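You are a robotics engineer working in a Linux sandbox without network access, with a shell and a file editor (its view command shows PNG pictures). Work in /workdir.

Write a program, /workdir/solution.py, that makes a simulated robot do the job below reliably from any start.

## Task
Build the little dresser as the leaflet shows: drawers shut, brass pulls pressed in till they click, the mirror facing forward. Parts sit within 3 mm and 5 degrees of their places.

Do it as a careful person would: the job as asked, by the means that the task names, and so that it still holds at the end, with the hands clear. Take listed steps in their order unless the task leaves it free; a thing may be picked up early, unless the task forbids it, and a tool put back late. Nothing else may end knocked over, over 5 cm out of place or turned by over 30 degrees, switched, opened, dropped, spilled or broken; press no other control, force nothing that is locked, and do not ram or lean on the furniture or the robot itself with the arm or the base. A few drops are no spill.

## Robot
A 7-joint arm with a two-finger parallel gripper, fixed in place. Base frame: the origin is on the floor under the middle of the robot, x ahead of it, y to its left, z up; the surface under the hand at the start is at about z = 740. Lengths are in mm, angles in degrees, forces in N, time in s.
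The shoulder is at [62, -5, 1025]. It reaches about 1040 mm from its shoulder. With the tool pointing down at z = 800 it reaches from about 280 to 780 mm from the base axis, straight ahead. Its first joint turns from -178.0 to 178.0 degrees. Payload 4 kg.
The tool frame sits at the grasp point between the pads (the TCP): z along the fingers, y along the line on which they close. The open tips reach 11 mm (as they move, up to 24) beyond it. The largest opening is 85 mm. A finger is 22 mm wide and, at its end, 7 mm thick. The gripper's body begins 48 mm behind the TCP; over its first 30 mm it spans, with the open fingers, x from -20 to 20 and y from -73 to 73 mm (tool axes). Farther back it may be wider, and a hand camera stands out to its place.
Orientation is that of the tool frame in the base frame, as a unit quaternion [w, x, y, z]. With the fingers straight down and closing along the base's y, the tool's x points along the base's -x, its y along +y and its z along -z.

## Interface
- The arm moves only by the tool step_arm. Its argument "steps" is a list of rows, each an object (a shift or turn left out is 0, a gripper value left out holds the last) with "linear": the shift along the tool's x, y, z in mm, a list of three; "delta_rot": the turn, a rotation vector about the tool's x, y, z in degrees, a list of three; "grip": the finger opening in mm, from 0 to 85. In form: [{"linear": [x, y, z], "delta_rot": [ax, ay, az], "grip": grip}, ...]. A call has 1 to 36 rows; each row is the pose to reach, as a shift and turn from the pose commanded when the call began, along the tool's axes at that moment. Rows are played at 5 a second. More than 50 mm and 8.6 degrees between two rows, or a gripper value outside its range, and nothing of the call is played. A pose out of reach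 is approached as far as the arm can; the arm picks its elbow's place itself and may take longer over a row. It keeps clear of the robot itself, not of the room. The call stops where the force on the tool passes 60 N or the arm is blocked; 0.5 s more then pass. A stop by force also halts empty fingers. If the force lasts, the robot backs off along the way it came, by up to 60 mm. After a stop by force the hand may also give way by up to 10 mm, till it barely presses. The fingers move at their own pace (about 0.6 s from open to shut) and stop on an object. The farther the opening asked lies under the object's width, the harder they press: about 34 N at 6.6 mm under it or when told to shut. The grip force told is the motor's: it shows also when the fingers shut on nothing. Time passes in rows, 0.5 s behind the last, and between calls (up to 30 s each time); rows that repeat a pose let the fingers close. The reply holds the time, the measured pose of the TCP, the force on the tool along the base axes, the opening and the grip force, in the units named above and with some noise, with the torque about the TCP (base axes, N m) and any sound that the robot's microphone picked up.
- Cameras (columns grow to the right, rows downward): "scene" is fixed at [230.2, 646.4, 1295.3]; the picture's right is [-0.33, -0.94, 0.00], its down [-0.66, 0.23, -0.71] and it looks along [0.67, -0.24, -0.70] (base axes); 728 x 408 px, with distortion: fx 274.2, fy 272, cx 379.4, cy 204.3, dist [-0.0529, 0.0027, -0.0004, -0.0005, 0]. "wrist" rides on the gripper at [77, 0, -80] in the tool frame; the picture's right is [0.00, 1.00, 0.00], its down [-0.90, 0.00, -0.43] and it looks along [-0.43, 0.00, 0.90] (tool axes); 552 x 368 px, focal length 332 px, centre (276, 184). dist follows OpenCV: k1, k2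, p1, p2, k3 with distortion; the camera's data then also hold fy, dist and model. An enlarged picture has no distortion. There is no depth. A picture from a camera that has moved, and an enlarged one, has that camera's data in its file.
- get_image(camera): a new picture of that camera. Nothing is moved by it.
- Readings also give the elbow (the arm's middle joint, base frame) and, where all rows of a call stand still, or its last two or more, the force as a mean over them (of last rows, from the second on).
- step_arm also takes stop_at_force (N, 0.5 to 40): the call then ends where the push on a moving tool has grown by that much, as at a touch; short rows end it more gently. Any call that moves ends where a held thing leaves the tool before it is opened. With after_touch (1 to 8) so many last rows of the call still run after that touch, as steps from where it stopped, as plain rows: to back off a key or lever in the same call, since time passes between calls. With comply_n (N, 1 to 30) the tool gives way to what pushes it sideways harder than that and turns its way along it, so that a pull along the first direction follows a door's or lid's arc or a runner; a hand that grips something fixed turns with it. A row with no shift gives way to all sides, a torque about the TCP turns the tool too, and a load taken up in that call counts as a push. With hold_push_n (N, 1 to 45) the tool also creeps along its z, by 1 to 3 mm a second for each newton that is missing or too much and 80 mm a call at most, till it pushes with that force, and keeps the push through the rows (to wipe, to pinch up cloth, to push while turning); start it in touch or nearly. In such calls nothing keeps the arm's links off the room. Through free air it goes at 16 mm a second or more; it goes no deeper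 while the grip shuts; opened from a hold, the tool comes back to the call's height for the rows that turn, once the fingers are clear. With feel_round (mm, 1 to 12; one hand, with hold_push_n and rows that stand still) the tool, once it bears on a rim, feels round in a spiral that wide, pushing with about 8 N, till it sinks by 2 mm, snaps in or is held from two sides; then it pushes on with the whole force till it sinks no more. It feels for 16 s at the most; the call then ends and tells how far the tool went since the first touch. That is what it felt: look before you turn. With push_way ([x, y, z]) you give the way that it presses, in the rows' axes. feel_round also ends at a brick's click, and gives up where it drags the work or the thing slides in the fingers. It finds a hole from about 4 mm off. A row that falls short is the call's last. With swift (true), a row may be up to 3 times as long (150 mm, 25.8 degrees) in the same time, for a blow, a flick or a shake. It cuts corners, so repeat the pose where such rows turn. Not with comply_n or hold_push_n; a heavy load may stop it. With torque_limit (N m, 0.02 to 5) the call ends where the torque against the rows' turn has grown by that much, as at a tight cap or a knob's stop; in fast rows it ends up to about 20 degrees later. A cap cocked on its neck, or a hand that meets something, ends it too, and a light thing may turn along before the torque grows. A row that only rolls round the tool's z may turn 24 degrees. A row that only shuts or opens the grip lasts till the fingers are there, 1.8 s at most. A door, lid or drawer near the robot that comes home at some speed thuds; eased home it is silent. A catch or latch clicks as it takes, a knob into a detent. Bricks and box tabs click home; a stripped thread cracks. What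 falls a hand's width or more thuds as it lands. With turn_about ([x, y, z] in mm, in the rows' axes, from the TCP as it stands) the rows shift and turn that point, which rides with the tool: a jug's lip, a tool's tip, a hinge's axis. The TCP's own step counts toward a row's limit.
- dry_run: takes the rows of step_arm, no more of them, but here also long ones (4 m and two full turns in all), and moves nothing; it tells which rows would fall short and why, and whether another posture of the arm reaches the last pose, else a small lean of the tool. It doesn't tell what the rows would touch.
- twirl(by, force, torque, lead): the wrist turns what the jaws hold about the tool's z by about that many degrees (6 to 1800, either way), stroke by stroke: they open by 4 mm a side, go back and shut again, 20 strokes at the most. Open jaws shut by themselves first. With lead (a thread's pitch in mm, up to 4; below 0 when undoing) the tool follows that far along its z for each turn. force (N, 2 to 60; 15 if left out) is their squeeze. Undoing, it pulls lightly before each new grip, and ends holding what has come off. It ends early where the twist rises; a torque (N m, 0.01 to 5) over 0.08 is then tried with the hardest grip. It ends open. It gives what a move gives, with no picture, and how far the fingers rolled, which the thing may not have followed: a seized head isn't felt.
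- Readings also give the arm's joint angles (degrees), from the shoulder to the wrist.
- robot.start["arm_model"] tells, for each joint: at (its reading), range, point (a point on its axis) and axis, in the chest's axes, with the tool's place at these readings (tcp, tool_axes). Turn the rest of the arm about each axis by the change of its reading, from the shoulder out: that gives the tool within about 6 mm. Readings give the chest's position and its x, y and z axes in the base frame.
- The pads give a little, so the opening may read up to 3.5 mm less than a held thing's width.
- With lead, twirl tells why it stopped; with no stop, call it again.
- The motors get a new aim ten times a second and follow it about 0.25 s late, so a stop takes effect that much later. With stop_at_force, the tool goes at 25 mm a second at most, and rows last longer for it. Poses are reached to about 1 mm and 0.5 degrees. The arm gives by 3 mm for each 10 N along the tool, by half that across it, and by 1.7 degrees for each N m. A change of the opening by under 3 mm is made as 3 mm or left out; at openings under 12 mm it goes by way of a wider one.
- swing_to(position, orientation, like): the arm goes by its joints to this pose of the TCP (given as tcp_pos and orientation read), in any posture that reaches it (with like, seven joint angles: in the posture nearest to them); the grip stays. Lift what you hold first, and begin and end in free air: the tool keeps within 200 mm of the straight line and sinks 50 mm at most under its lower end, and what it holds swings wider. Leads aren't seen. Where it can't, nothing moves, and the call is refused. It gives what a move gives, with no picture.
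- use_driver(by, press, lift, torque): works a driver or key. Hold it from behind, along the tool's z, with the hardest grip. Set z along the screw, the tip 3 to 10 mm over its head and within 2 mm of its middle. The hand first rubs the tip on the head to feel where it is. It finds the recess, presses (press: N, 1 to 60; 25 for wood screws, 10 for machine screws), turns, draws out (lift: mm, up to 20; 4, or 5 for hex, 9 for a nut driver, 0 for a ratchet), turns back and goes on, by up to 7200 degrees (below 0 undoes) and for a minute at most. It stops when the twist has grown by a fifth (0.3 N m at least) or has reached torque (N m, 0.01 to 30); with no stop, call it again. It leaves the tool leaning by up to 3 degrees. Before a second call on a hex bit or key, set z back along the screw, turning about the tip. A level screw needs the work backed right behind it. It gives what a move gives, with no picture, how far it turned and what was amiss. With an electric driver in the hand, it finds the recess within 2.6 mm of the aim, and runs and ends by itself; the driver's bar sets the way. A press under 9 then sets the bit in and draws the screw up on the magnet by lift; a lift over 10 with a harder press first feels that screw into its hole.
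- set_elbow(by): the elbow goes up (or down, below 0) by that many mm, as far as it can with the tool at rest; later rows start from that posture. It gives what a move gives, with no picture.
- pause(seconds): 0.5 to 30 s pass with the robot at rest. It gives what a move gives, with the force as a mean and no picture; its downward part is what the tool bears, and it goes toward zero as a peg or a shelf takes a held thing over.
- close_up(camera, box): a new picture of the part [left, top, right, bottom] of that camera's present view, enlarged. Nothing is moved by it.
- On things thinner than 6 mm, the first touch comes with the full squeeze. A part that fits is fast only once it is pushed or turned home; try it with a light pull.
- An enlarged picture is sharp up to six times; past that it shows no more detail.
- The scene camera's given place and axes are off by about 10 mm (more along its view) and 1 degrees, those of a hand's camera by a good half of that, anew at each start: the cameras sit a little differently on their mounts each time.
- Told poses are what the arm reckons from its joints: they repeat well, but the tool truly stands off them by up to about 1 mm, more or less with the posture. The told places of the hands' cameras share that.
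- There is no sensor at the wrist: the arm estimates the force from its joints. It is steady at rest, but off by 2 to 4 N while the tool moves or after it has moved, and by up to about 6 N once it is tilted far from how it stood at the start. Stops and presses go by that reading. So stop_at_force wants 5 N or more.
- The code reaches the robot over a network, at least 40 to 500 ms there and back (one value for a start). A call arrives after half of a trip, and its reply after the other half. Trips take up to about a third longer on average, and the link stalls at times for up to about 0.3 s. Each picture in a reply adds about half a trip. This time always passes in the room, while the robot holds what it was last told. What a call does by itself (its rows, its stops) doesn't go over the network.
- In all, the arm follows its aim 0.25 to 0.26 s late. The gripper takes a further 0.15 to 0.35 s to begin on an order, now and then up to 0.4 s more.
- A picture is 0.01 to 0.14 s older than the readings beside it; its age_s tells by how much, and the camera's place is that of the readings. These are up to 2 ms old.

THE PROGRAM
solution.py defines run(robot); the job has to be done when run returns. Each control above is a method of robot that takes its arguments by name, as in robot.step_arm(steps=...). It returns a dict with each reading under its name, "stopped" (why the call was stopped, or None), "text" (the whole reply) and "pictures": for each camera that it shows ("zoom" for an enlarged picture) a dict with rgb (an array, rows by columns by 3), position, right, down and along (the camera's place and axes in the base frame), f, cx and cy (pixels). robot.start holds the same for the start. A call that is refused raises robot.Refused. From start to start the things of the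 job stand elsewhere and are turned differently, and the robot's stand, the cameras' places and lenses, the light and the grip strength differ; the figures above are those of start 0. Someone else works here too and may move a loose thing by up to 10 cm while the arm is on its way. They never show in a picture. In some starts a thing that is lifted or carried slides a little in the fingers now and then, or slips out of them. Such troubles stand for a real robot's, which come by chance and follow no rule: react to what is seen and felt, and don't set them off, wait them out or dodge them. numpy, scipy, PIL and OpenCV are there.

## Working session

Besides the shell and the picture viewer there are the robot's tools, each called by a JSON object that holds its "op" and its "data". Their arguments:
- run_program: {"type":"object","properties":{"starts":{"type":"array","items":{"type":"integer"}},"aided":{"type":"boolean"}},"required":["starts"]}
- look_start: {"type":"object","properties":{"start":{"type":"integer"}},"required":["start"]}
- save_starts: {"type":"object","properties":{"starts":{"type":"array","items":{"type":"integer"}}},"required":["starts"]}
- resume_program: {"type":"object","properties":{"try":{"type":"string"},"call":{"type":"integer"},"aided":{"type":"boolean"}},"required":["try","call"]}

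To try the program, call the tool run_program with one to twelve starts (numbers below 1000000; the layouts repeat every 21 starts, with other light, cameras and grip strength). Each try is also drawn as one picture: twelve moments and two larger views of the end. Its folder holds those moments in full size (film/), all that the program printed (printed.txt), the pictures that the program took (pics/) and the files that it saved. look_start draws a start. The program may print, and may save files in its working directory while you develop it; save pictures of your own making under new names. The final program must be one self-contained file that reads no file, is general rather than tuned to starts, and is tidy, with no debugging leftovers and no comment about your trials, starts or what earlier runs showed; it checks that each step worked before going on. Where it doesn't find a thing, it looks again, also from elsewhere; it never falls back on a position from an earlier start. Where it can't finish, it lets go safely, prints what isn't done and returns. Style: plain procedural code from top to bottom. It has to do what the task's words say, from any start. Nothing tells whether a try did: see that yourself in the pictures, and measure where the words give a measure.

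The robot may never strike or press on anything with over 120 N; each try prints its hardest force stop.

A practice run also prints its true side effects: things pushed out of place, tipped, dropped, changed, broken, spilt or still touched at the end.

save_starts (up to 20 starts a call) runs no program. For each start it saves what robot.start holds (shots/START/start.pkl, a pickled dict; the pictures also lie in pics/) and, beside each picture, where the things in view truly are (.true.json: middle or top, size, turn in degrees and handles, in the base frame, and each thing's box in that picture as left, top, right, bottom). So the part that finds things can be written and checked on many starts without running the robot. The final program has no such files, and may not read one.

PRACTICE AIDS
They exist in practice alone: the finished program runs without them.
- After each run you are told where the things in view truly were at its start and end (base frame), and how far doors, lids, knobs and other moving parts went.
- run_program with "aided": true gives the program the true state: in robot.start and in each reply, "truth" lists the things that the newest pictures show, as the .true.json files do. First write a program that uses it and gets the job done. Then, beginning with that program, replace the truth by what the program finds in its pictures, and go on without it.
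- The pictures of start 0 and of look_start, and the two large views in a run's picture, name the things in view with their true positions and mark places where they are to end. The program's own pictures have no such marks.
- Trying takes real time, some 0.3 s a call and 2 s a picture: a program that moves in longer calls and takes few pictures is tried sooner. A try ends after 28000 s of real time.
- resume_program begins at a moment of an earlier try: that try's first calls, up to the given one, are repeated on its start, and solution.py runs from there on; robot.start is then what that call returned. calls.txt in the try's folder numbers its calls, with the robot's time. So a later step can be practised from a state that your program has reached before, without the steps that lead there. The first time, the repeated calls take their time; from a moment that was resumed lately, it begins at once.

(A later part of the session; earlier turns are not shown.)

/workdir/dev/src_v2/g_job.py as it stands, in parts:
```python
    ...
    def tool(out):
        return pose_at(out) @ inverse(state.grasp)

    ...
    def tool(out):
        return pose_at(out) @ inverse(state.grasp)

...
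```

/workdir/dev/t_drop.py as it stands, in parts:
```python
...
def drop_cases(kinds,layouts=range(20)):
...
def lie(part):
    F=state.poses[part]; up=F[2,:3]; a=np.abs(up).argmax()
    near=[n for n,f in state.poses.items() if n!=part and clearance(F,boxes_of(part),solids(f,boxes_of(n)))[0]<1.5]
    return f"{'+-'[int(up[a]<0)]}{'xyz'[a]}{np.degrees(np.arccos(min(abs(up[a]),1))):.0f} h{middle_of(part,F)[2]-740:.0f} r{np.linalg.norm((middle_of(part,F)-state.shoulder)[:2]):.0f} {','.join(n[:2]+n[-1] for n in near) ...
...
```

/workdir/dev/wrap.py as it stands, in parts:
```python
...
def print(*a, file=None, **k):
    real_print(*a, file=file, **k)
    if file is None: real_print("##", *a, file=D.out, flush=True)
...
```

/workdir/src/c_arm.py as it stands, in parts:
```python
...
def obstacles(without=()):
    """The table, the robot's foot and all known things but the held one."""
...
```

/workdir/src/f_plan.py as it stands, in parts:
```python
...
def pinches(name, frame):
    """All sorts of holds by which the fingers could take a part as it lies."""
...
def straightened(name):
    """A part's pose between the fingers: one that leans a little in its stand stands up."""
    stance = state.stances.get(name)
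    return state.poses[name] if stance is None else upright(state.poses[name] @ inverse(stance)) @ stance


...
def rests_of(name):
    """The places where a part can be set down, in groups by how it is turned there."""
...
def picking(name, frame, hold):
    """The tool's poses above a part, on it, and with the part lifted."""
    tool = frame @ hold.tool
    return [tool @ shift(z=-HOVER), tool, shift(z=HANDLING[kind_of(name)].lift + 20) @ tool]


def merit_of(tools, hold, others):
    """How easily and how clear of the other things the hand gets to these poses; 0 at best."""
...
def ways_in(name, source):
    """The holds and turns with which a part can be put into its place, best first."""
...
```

```bash
cd /workdir; cat dev/wrap.py dev/mk.py dev/lib.py dev/t_drop.py dev/ed.py; cat dev/x1.py
```

```text
# ================================================================ development wrapper
import base64, pickle, sys, time, traceback, zlib, os
np.set_printoptions(precision=2, suppress=True, linewidth=200)
D = SimpleNamespace(calls=0, pending=[], n=0, truth={}, out=open("trace.txt", "w"), step="prep", t0=time.time())
def say(*a):
    print(*a, file=D.out, flush=True)
def dev_overlay(view, items):
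    im = cv2.resize((255 * (view.rgb[:, :, ::-1] / 255.) ** .75).astype(np.uint8), None, fx=2, fy=2, interpolation=cv2.INTER_CUBIC)
    for name, frame in items.items():
        l = edge_lines(name, items, view, 5)
        if not l or not len(l.seen): continue
        gap, w = nearest_edges(l, 1.5)
        tol = 2.2 * np.hypot(0.5, 0.25 * view.focus / l.seen[:, 2])
        for p, g, ww, b, t in zip(l.pixels, gap, w, l.border, tol):
            ok = abs(g) < t and ww > (.15 if b else .08)
            cv2.circle(im, tuple(np.rint(((p + .5) * 2 - .5) * 8).astype(int)), 10, ((0, 255, 0) if b else (255, 255, 0)) if ok else ((0, 0, 255) if b else (255, 0, 255)), -1, cv2.LINE_AA, 3)
    return im
def snapshot():
    return deepcopy({k: v for k, v in vars(state).items() if k not in ("robot", "reply")} | {"reply": {k: v for k, v in state.reply.items() if k not in ("pictures", "truth", "arm_model")}})
def flush():
    for tag, shot, view, before in D.pending:
        if D.step != "prep" and OVERLAYS:
            im = dev_overlay(view, {k: v for k, v in things_near(view.tool[:3, 3], 300).items() if k != "leaflet"})
            cv2.putText(im, tag, (5, 20), 0, 0.7, (0, 255, 255), 2)
            cv2.imwrite(f"o_{tag}.jpg", im)
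        pickle.dump(dict(shot=shot, before=before, after=snapshot()), open(f"v_{tag}.pkl", "wb"))
    D.pending = []
class Proxy:
    def __init__(self, robot):
        self.real, self.start, self.Refused = robot, robot.start, robot.Refused
    def __getattr__(self, name):
        def call(**kw):
            if name not in ("get_image", "close_up"): flush()
            try:
                r = getattr(self.real, name)(**kw)
            except self.Refused as e:
                say("   refused", name, str(e)[:200]); raise
            D.calls += 1
            if name in ("get_image", "close_up"):
                D.shot = dict(list(r["pictures"].values())[0], truth=r.get("truth")); D.truth = r.get("truth") or []
            else:
                extra = {k: v for k, v in r.items() if not k.startswith(("joints allow", "stopped in")) and k not in ("stopped", "text", "time", "tcp_pos", "orientation", "wrist_force", "ft_torque", "gripper_width", "grip_force", "joint angles", "mean force", "elbow", "pictures", "truth", "chest position", "chest axes")}
                last = kw["steps"][-1] if "steps" in kw else {}
                f = np.array(r["wrist_force"]); who = sys._getframe(1)
                while who.f_code.co_name in ("slide", "follow", "creep", "grip", "swing", "settle", "travel", "go_to"): who = who.f_back
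                loud = r["stopped"] or extra or np.abs(f).max() > 3.5
                if name == "step_arm" or loud:
                    say(("!" if loud else " ") + f"#{D.calls} {who.f_code.co_name}", name if not last else f"g{last['grip']}" if "grip" in last else np.round(last["linear"], 1), "at", r["tcp_pos"], "F", np.round(f).astype(int), "w", r["gripper_width"], (r["stopped"] or "").replace("the force on the tool changed by as much as was asked", "touch")[:60].split(";")[0], extra or "")
            return r
        return call
TRUE = {"plinth": "dresser plinth", "left side": "left dresser side", "right side": "right dresser side", "back": "back panel", "drawer": "little drawer", "top": "dresser top", "post": "mirror post", "mirror": "framed mirror", "pull": "brass pull", "rack": "panel rack", "post holder": "post holder", "pull holder": "knob holder", "leaflet": "dresser leaflet"}
def versus(name, frame):
    B = BOXES[kind_of(name)]; c = apply(frame, (B[:, 0:6:2].min(0) + B[:, 1:6:2].max(0)) / 2)
    ts = [t for t in D.truth if t["name"] == TRUE[kind_of(name)]]
    if not ts: return ""
    t = min(ts, key=lambda t: np.linalg.norm(c - t["centre"]))
    return "e " + " ".join(map(str, np.round([*((c - t['centre']) @ frame[:3, :3]), (bearing(frame[:3, 0]) - t['yaw'] + 90) % 180 - 90], 1))) + (f" tilt {t['tilt']}" if t['tilt'] % 90 else "")
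real_look, real_fit = look, fit
def look(box=None):
    view = real_look(box); D.n += 1
    tag = f"{D.calls:04d}_{D.step.replace(' ', '')}_{sys._getframe(1).f_code.co_name}"
    D.pending.append((tag, D.shot, view, snapshot()))
    return view
def fit(name, frame, views, spread, pivot=None, **kw):
    r = real_fit(name, frame, views, spread, pivot, **kw)
    f = sys._getframe(1); who = f.f_code.co_name
    if who not in ("find", "<listcomp>", "locate") and not (who == "sight_held" and spread[0] == 2):
        p = frame if pivot is None else pivot
        say(f" v{D.calls} {name} {who[-6:]} {r[1]:.2f}/{sum(len(m[2]) for m in r[2])}", *np.round(offset(p, r[0] @ inverse(frame) @ p), 1), versus(name, r[0]))
    return r
def wrap(fn, before=None, after=None):
    real = globals()[fn]
    def call(*a, **k):
        t = time.process_time(); b = before(*a, **k) if before else None
        r = real(*a, **k)
        if after: after(r, b, time.process_time() - t, *a, **k)
        return r
    globals()[fn] = call
def tilt(frame): return round(float(np.degrees(np.arccos(np.clip(frame[2, 2], -1, 1)))))
def hold_text(p):
    return "none" if p.merit < -900 else f"{p.merit:.0f} w{p.hold.width} tool {offset(np.eye(4), p.hold.tool).round()} " + (f"rest {p.rest.stand} {p.rest.frame[:3, 3].round()} tilt {tilt(p.rest.frame)}" if p.rest else "")
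def checkpoint(*a):
    flush(); pickle.dump((D.step, D.calls, snapshot()), open(f"c_{D.calls:04d}_{sys._getframe(2).f_code.co_name}.pkl", "wb"))
wrap("plan", checkpoint, lambda r, b, t, n: say(f"-- plan #{D.calls} {r[0]}", hold_text(r[1]), f"{t:.0f}s"))
wrap("locate", None, lambda r, b, t, n, v, g=None: say(f"-- locate #{D.calls} {n} views {len(v)} at {middle_of(n, r[0]).round()} tilt {tilt(r[0])} share {r[1]:.2f} merit {r[2]:.1f}", versus(n, r[0]), f"{t:.0f}s"))
wrap("sight_held", lambda *a: state.taken, lambda r, b, t, n, th: None if b is state.taken else say("-- slid", n, offset(np.eye(4), state.taken @ inverse(b)).round(1)))
wrap("sight_pull", None, lambda r, b, t, n, v: say(f" v{D.calls} {n} {r}", versus(n, state.poses[n])))
wrap("fit_pull", None, lambda r, b, t, n, f, v, s: len(v) > 1 or say(f" v{D.calls} fit_pull {r[1]:.2f}", offset(f, r[0]).round(1), versus(n, r[0])))
wrap("pull_slip", None, lambda r, b, t, f, v: say(f" v{D.calls} pull_slip {r:.2f}", versus("pull", f)))
wrap("recover", lambda: (checkpoint(), say(f"-- recover #{D.calls} lost {list(state.lost)} held {state.held}")))
wrap("brass_share", None, lambda r, b, t, *a: say(f"   brass {r:.2f}"))
real_print = print
def print(*a, file=None, **k):
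    real_print(*a, file=file, **k)
    if file is None: real_print("##", *a, file=D.out, flush=True)
real_swing = swing
def swing(tool, joints):
    key = state.held and D.drops.get(state.held)
    if key and sys._getframe(3).f_code.co_name in ("put_in", "set_down"):
        how = key[0]
        if how[0] > 0:
            key[0] = (how[0] - 1, *how[1:])
        else:
            key.pop(0); by = offset(state.aim, tool); by *= min(1, how[1] / np.linalg.norm(by[:3]), 25 / np.linalg.norm(by[3:])); say("-- inject", how)
            rows = [{"linear": list(by[:3] * i / 5), "delta_rot": list(by[3:] * i / 5), "grip": 0 if i < 2 else 85} for i in range(1, 6)]
            state.robot.step_arm(steps=rows + 3 * rows[-1:])
            heed(state.robot.step_arm(steps=4 * [{"grip": 0}]), state.aim)
    real_swing(tool, joints)
real_build = build
class Halt(Exception): pass
def build(name):
    flush(); D.step = name
    if name == STOP_AT: raise Halt()
    say(f"== {name} from call {D.calls}, real {time.time() - D.t0:.0f} s")
    real_build(name)
    say("   placed", name, offset(state.poses["plinth"] @ PLACES[name], state.poses[name]))
real_prepare = prepare
def prepare():
    if D.prep:
        keep = {k: getattr(state, k) for k in ("reply", "aim", "opening")}
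        vars(state).update(D.prep); vars(state).update(keep)
        state.outline = np.concatenate([corners_of(name, frame)[:, :2] for name, frame in state.poses.items()])
        choose_front()
    else:
        real_prepare(); pickle.dump((None, 0, snapshot()), open("prep.pkl", "wb"))
    say("camera", offset(np.eye(4), state.camera_error))
real_run = run
def unpack(text): return pickle.loads(zlib.decompress(base64.b64decode(text)))
def run(robot):
    robot = Proxy(robot); D.drops = {}
    try:
        if RESUME:
            name, D.calls, snap = unpack(RESUME)
            vars(state).update(snap); state.robot = robot; D.drops = DROPS.get("resume", {})
            if "experiment" in globals():
                D.step = name or "x"; experiment()
            else:
                D.step = name
                if state.lost or state.held: recover()
                for step in STEPS[STEPS.index(name):]: build(step)
        else:
            D.start, D.prep = unpack(PREP).get(tuple(np.round(robot.start["pictures"]["scene"]["position"])), (None, None))
            D.drops = DROPS.get(D.start, {})
            if "experiment" in globals():
                begin(robot); prepare(); experiment()
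            else:
                real_run(robot)
    except Halt:
        pass
    except Exception as e:
        say(traceback.format_exc()); print("FAILED at", D.step, repr(e))
    flush(); print(f"calls {D.calls} real {time.time() - D.t0:.0f} s")
DROPS = {}
"""python3 dev/mk.py [resume=runs/X/s_name.pkl] [stop=name] [plain]"""
import sys,glob,base64,zlib,pickle
a=dict((x.split('=')+[''])[:2] for x in sys.argv[1:])
s=''.join(open(f).read().rstrip('\n')+'\n\n\n' for f in sorted(glob.glob('/workdir/src/*.py'))).rstrip('\n')+'\n'
if 'plain' not in a:
    r=None
    if 'resume' in a:
        b=open(a['resume'],'rb').read()
        if '/v_' in a['resume']:
            import numpy; v=pickle.loads(b); b=pickle.dumps((None,int(a['resume'].split('/v_')[1][:4]),v[a.get('when','before')]))
        r=base64.b64encode(zlib.compress(b)).decode(); print('resume at call',pickle.loads(b)[1])
    s+=open('/workdir/dev/wrap.py').read()+f"RESUME = {r!r}\nSTOP_AT = {a.get('stop')!r}\nOVERLAYS = {'noov' not in a}\n"
    import json,os,numpy as np
    P={}
    for n in filter(None,a.get('prep','').split(',')):
        f=sorted(glob.glob(f'/workdir/runs/*_start{n}/prep.pkl')+glob.glob(f'/workdir/runs/019_start{n}/s_rightside.pkl'))[-1]
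        P[tuple(np.round(json.load(open(os.path.dirname(f)+'/pics/000_scene.json'))['position']))]=(int(n),pickle.load(open(f,'rb'))[2])
    s+=f"PREP = {base64.b64encode(zlib.compress(pickle.dumps(P))).decode()!r}\n"
    if 'extra' in a: s+=open(a['extra']).read()
open('/workdir/solution.py','w').write(s); compile(s,'s','exec'); print(len(s.splitlines()),'lines')
import pickle,time,sys,glob
for f in sorted(glob.glob('/workdir/src/*.py')): exec(compile(open(f).read(),f,'exec'))
np.set_printoptions(precision=2,suppress=True,linewidth=190)
PAL=np.array([(128,128,128),(0,200,0),(0,60,255),(120,200,240),(200,0,200),(0,255,255),(255,200,0)],np.float32)
def load(run,s):
    st=pickle.load(open(f'/workdir/shots/{s%21}/start.pkl','rb')); begin(SimpleNamespace(start=st))
    state.white=white_of(st['pictures']['wrist']['rgb'])
    L=pickle.load(open(f'/workdir/runs/{run}_start{s}/log.pkl','rb'))
    truth={}
    for l in L:
        for t in l['truth'] or []: truth[(t['name'],tuple(t['centre']))]=t
    return L,list(truth.values())
def overlay(view,items,sc=2):
    im=cv2.resize((255*(view.rgb[:,:,::-1]/255.)**.75).astype(np.uint8),None,fx=sc,fy=sc,interpolation=cv2.INTER_CUBIC)
    for name,frame in items:
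        l=edge_lines(name,dict(items),view,5)
        if not l or not len(l.seen): continue
        gap,w=nearest_edges(l,1.5)
        for p,g,ww,b in zip(l.pixels,gap,w,l.border):
            ok=abs(g)<1.3 and ww>(.15 if b else .05)
            cv2.circle(im,tuple(np.rint(((p+.5)*sc-.5)*8).astype(int)),8,((0,255,0) if b else (255,255,0)) if ok else ((0,0,255) if b else (255,0,255)),-1,cv2.LINE_AA,3)
    return im
def tile(ims,n,out='/workdir/dev/g1.png'):
    ims=list(ims)
    while len(ims)%n: ims.append(ims[0]*0)
    cv2.imwrite(out,np.vstack([np.hstack(ims[i:i+n]) for i in range(0,len(ims),n)]))
TRUE = {"plinth": "dresser plinth", "left side": "left dresser side", "right side": "right dresser side", "back": "back panel", "drawer": "little drawer", "top": "dresser top", "post": "mirror post", "mirror": "framed mirror", "pull": "brass pull", "rack": "panel rack", "post holder": "post holder", "pull holder": "knob holder", "leaflet": "dresser leaflet"}
def true_of(T,name,frame):
    c=middle_of(name,frame); ts=[t for t in T if t['name']==TRUE[kind_of(name)]]
    return min(ts,key=lambda t:np.linalg.norm(c-t['centre'])) if ts else None
def err(T,name,frame):
    t=true_of(T,name,frame)
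    return ((middle_of(name,frame)-t['centre'])@frame[:3,:3]).round(1) if t else None
def loadv(f,when='before'):
    v=pickle.load(open(f,'rb')); vars(state).update(v[when]); return view_of(v['shot']),v['shot'].get('truth') or []
def vf(run,n): return glob.glob(f'/workdir/runs/{run}/v_{n:04d}_*')[0]
def loadc(f):
    step,n,snap=pickle.load(open(f,'rb')); vars(state).update(snap); return step
def crop(v,name,frame,size=300,dots=True,margin=25):
    p=pixels_of(v,corners_of(name,frame)); c=(p.min(0)+p.max(0))/2; h=np.ptp(p,axis=0).max()/2+margin; k=size/2/h
    M=np.array([[k,0,size/2-k*c[0]],[0,k,size/2-k*c[1]]])
    im=cv2.warpAffine(np.uint8(255*(v.rgb[:,:,::-1]/255)**.7),M,(size,size),flags=cv2.INTER_CUBIC)
    l=dots and edge_lines(name,{**things_near(frame[:3,3]),name:frame},v,5)
    if l:
        for q in l.pixels: cv2.circle(im,tuple(np.rint(M@np.r_[q,1]).astype(int)),1,(255,255,0),-1)
    return im
exec(open('/workdir/dev/lib.py').read())
def drop_cases(kinds,layouts=range(20)):
    for s in layouts:
        try: L=pickle.load(open(f'/workdir/dev/drops/{s}.pkl','rb'))
        except FileNotFoundError: continue
        for i,(s,name,part,snap) in enumerate(L):
            if any(k in part for k in kinds):
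                vars(state).update(snap)
                if 'pull' in part:
                    note(part,tidied(part,settled(part,state.poses[part])))
                    if state.poses[part][2,2]>.9999: state.stances[part]=np.eye(4)
                if 'post' in part and abs(state.poses[part][2,2])<.05:
                    F=state.poses[part]; F=max((F@turn(z=a) for a in range(-45,46)),key=lambda G:np.abs(G[2,:2]).max())
                    F=shift(z=740-corners_of(part,F)[:,2].min())@F
                    if state.poses[part][2,3]<752 and clearance(F,boxes_of(part),obstacles(without=[part]))[0]>-.3: note(part,F)
                yield s,i,name,part
def lie(part):
    F=state.poses[part]; up=F[2,:3]; a=np.abs(up).argmax()
    near=[n for n,f in state.poses.items() if n!=part and clearance(F,boxes_of(part),solids(f,boxes_of(n)))[0]<1.5]
    return f"{'+-'[int(up[a]<0)]}{'xyz'[a]}{np.degrees(np.arccos(min(abs(up[a]),1))):.0f} h{middle_of(part,F)[2]-740:.0f} r{np.linalg.norm((middle_of(part,F)-state.shoulder)[:2]):.0f} {','.join(n[:2]+n[-1] for n in near)}"
def chain(name,part):
    out=[]; worst=0
    for k in range(6):
        who,p=plan(name)
        if p.merit<HOPELESS: return out+[f'NONE{p.merit:.0f}'],False
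        if not p.rest: return out+[f"{p.merit:.0f}"],True
        out.append(f"[{'' if who==part else who}{p.merit:.0f} w{p.hold.width:.0f}{'' if p.rest.upright else '*'}]")
        rest_at(who,p.rest,p.rest.frame)
    return out,False
if __name__=='__main__':
    good=n=0
    for s,i,name,part in drop_cases(sys.argv[1].split(','),eval(sys.argv[2])):
        l=lie(part); t=time.time(); out,ok=chain(name,part); good+=ok; n+=1
        if not ok or len(sys.argv)>3: print(s,i,part,l,'|',*out,f'{time.time()-t:.0f}s',flush=True)
    print('good',good,'of',n)
def sub(path, *pairs):
    path='/workdir/'+path; s=open(path).read()
    for a,b in zip(pairs[::2],pairs[1::2]):
        assert s.count(a)==1,(path,s.count(a),a)
        s=s.replace(a,b)
    open(path,'w').write(s)
def redef(path,name,text):
    import re
    path='/workdir/'+path; s=open(path).read()
    m=re.search(r'^def %s\(.*?(?=^\S|\Z)'%name,s,re.S|re.M); assert m,name
    m2=re.compile(r'^(?=\S)',re.M).search(s,m.start()+1); end=m2.start() if m2 else len(s)
    open(path,'w').write(s[:m.start()]+(text.strip('\n')+'\n\n\n' if text else '')+s[end:])

JOBS = {1: [("right side", 60), ("pull 1", 60), ("top", 80)], 2: [("back", 60), ("post 1", 50), ("drawer 1", 60)],
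        3: [("mirror", 60), ("pull 2", 100), ("drawer 2", 100)], 4: [("left side", 100), ("post 2", 100), ("top", 40)]}
def experiment():
    for name, far in JOBS[D.start]:
        D.step = name; say("==", name, D.calls)
        try:
            others = obstacles(without=[name])
            if "pull" in name: hold = detour(name).hold
            else: hold = max(HANDLING[kind_of(name)].holds, key=lambda h: merit_of(picking(name, straightened(name), h), h, others) - h.cost)
            assert take(name, hold)
            D.drops = {name: [(0, far)]}
            def put_in():
                for up in (150, 200, 100):
                    for yaw in (0, 180, 90, 270):
                        if travel(shift(z=up) @ state.poses["plinth"] @ turn(z=yaw) @ inverse(state.grasp)): return
            put_in()
        except Trouble as t: print(t)
        troubled = True
        for i in range(5):
            try:
                if troubled: recover()
                troubled = False
                checkpoint(); t0 = time.process_time()
                chosen = detour(name); say("-- detour", D.calls, hold_text(chosen), round(time.process_time() - t0))
                if chosen.merit < HOPELESS: break
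                if take(name, chosen.hold):
                    set_down(name, chosen.rest)
                    if chosen.rest.upright:
                        print("recovered", name); break
            except Trouble as t:
                print(t); troubled = True
                if "not to be found" in str(t): state.lost.clear(); break
```

```bash
cd /workdir; cat > dev/t2.py <<'E'
exec(open('/workdir/dev/t_drop.py').read().split("if __name__")[0])
import cProfile,pstats
for s,i,name,part in drop_cases(['pull'],[0]):
    print(s,i,name,part,lie(part))
    if i==9:
        t=time.time(); P=pinches(part,straightened(part)); print(len(P),time.time()-t)
        others=obstacles(without=[part]); frame=straightened(part)
        t=time.time()
        T=[(merit_of(picking(part,frame@o.skew,o),o,others)-o.cost,o) for o in P]; print(time.time()-t)
        T.sort(key=lambda e:-e[0])
        for m,o in T[:400:20]: print(round(m), round(o.cost), o.width, o.opening, (frame@o.skew@o.tool)[:3,2], o.tool[:3,2], o.tool[:3,3])
        t=time.time(); R=rests_of(part); print([len(r) for r in R],time.time()-t)
        t=time.time(); ways=ways_in(name,part); print(time.time()-t, [round(w.merit) for w in ways])
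E
export OMP_NUM_THREADS=1; timeout 500 python3 dev/t2.py
```

```text
0 9 pull 1 pull 1 +y0 h11 r546 
255 5.133987188339233
0.16624927520751953
-12 9 16.0 30.0 [-0.29 -0.1  -0.95] [-0.   -0.95  0.31] [ 0.   15.82  0.33]
-14 8 16.0 30.0 [-0.45  0.22 -0.87] [-0.   -0.87 -0.5 ] [ 0.   14.65  5.11]
-17 11 16.0 30.0 [-0.45  0.67 -0.59] [-0.   -0.59 -0.81] [ 0.   12.5  14.36]
-20 11 16.0 30.0 [-0.26 -0.17 -0.95] [-0.   -0.95  0.31] [ 0.   15.36 -1.06]
-221 8 16.0 30.0 [-0.55  0.27 -0.79] [-0.   -0.79 -0.62] [ 0.   13.69  7.63]
-226 12 16.0 30.0 [-0.5  -0.03 -0.87] [-0.   -0.87 -0.5 ] [ 0.   18.05  5.22]
-230 13 16.0 30.0 [-0.46 -0.31 -0.83] [-0.   -0.83  0.56] [ 0.   17.73 -6.72]
-231 12 16.0 30.0 [-0.65  0.32 -0.69] [-0.   -0.69 -0.72] [ 0.   14.43 12.12]
-237 8 16.0 30.0 [-0.71  0.14 -0.69] [-0.   -0.69 -0.72] [ 0.   12.4   9.84]
-242 12 16.0 30.0 [-0.71  0.14 -0.69] [-0.   -0.69 -0.72] [ 0.   16.95  9.69]
-247 8 16.0 30.0 [-0.79  0.16 -0.59] [-0.   -0.59 -0.81] [ 0.   10.73 11.93]
-256 13 16.0 30.0 [-0.4  -0.82 -0.41] [-0.   -0.41  0.91] [  0.    10.51 -16.43]
-265 10 16.0 30.0 [-0.8  -0.28 -0.53] [-0.   -0.53  0.85] [  0.     9.71 -16.4 ]
[70, 70, 72] 0.45320653915405273
0.035552978515625 [-12, -14, -14, -18, -22, -22, -214, -216, -217, -218, -223, -224, -227, -227, -230, -231, -231, -236, -238, -245]
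0 10 pull 1 pull 1 +y0 h11 r533 
0 11 pull 2 pull 2 +z0 h8 r443 
0 12 pull 2 pull 2 +y0 h11 r457 
0 13 pull 3 pull 3 +z0 h8 r450 
0 14 pull 3 pull 3 +z0 h177 r489 top
```

```bash
cd /workdir; grep -h "fit_pull" runs/024_start*/trace.txt | awk '{print $3}' | sort -n | uniq -c | tr '\n' ' '; echo; grep -h -A1 "== pull 1" runs/024_start105/trace.txt; sed -n '/== pull 1/,/== pull 2/p' runs/024_start105/trace.txt | cut -c1-170
```

```text
      1 0.04       6 0.05      10 0.06      10 0.07       9 0.08       2 0.09       2 0.10       1 0.11       1 0.14       4 0.15       2 0.16       5 0.17 
== pull 1 from call 268, real 1234 s
-- plan #268 pull 1 -45 w22.0 tool [  7.  -3.  23.   0. 176.   0.] rest None [480. -23. 748.] tilt 0 4s
== pull 1 from call 268, real 1234 s
-- plan #268 pull 1 -45 w22.0 tool [  7.  -3.  23.   0. 176.   0.] rest None [480. -23. 748.] tilt 0 4s
 #269 take g60 at [467.2, 203.6, 1007.7] F [-1 -1  1] w 60.4  
 v273 pull holder refine 0.96/117 -0.3 -0.3 0.2 -0.0 0.0 -0.1 e -1.3 -0.3 0.2 -0.4
   brass 1.00
 v273 pull 1 True e -1.3 -0.3 0.2 -0.4
 #274 take g36.0 at [617.1, 43.6, 853.2] F [-1  0  1] w 36.4  
 #275 take [ 0.2 -0.5 54.5] at [616.3, 39.8, 797.9] F [-2 -1  1] w 36.4  
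 #276 take [-0.  0. 20.] at [616.4, 39.0, 778.7] F [1 0 0] w 36.4  
 #277 take g0 at [616.4, 39.1, 778.9] F [1 0 0] w 22.0  
 #278 take [ -2.1   0.  -29.9] at [616.5, 38.7, 808.8] F [ 0 -1  1] w 22.0  
 #284 set_down [ 2.   0.  29.9] at [485.8, -25.6, 776.5] F [0 0 0] w 22.0  
!#285 set_down [0.5 0.  7.5] at [485.9, -25.8, 771.8] F [-1 -1  0] w 22.0 stopped in row 9: touch 
 #286 set_down [-0.  -0.  -0.7] at [486.0, -25.8, 772.7] F [-1 -1  0] w 22.0  
 #287 let_go g36.0 at [486.0, -25.8, 772.7] F [-1 -1  0] w 36.0  
 #288 let_go [  0.  -0. -75.] at [480.9, -25.4, 847.2] F [ 0 -1  0] w 36.0  
-- plan #288 pull 1 -19 w16 tool [   0.  -21.   20. -114.  114.   24.]  0s
 #289 take g60 at [480.9, -25.4, 847.1] F [ 0 -1  0] w 60.0  
 v294 fit_pull 0.06 [ 0.8  0.6  0.  -0.  -0.   0.4] e -0.3 0.7 0.0 0.5
   brass 0.98
 v294 pull 1 True e -0.3 0.7 0.0 0.5
 #295 take g26 at [480.5, -74.6, 836.8] F [-1  1  0] w 26.0  
 #296 take [ 0.2 -0.3 55.6] at [479.9, -52.0, 785.1] F [ 0 -1  1] w 26.0  
 #297 take [ 0.  0. 20.] at [479.7, -44.3, 766.8] F [ 0 -1  1] w 26.0  
 #298 take g0 at [480.1, -43.6, 767.0] F [-1 -1  0] w 16.0  
 #299 take [-12.2   0.  -27.4] at [479.8, -43.8, 797.0] F [0 0 0] w 16.0  
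 v304 plinth resser 0.63/176 1.6 1.9 0.1 0.0 -0.1 0.3 e 1.4 0.2 -0.1 0.3
 v304 drawer 1 resser 0.94/40 0.0 -0.1 -0.0 -0.0 -0.0 0.2 e 0.7 1.5 -0.7 0.6
 #305 put_in [-17.9  -1.9   7.7] at [565.2, 209.5, 801.7] F [ 0 -2  2] w 16.0  
 v307 pull_slip 0.20 e 0.7 -0.3 -0.5 0.2
 v307 plinth resser 0.73/284 -0.3 -0.4 0.1 0.1 -0.0 -0.2 e 1.1 -0.2 -0.0 0.1
 v307 drawer 1 resser 0.98/90 0.1 -0.5 0.0 0.1 0.0 -0.1 e 0.5 0.6 -0.5 0.3
 #308 put_in [-1.8  0.1  0.8] at [562.7, 209.3, 801.7] F [-1 -2  1] w 16.0  
!#309 press_home [-10.1   0.    4.4] at [553.6, 208.5, 801.6] F [ 1 -2  1] w 16.0  {'heard': 'snap'}
 #310 let_go g26 at [551.8, 208.6, 802.0] F [-2 -2  2] w 26.0  
 #311 let_go [  0.   0. -75.] at [582.3, 210.8, 870.6] F [-3 -2  1] w 26.0  
 v312 plinth resser 0.77/388 0.1 0.8 -0.5 0.1 -0.0 -0.1 e 1.2 0.6 -0.5 0.0
 v312 drawer 1 resser 0.98/136 0.3 -0.0 0.1 0.1 -0.0 0.0 e 0.8 0.3 -0.9 0.3
   brass 0.50
   placed pull 1 [ 1.04 -0.48  0.57  0.38 -0.13 -0.  ]
== pull 2 from call 312, real 1354 s
```

```bash
cd /workdir; cat dev/t_end.py; python3 dev/t_end.py 024 2>&1 | tail -30
```

```text
exec(open('/workdir/dev/lib.py').read())
# offsets of the parts from their places (plinth frame), from the truth in the last views, and my own estimates
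def truth_offsets(f):
    v=pickle.load(open(f,'rb')); T=v['shot'].get('truth') or []; P=v['after']['poses']['plinth']
    pl=[t for t in T if t['name']=='dresser plinth']
    if not pl: return {}
    pl=pl[0]; yaw=bearing(P[:3,0]); F=shift(*pl['centre'][:2],762)@turn(z=yaw)
    out={}
    for n in STEPS:
        t=true_of(T,n,F@PLACES[n])
        if t:
            d=(t['centre']-middle_of(n,F@PLACES[n]))@F[:3,:3]
            if np.linalg.norm(d)<12: out[n]=d
    return out
if __name__=='__main__':
  for run in sys.argv[1:]:
    print(run)
    fs=sorted(glob.glob(f'{run}/v_*check.pkl'))
    for f in fs[6:]:
        o=truth_offsets(f); print('  ',f.split('/')[-1][7:13],*(f'{n[:2]}{n[-1]}{np.round(o[n][:2],1)}' for n in ('right side','left side','top','post 1','post 2','mirror') if n in o))
024
```

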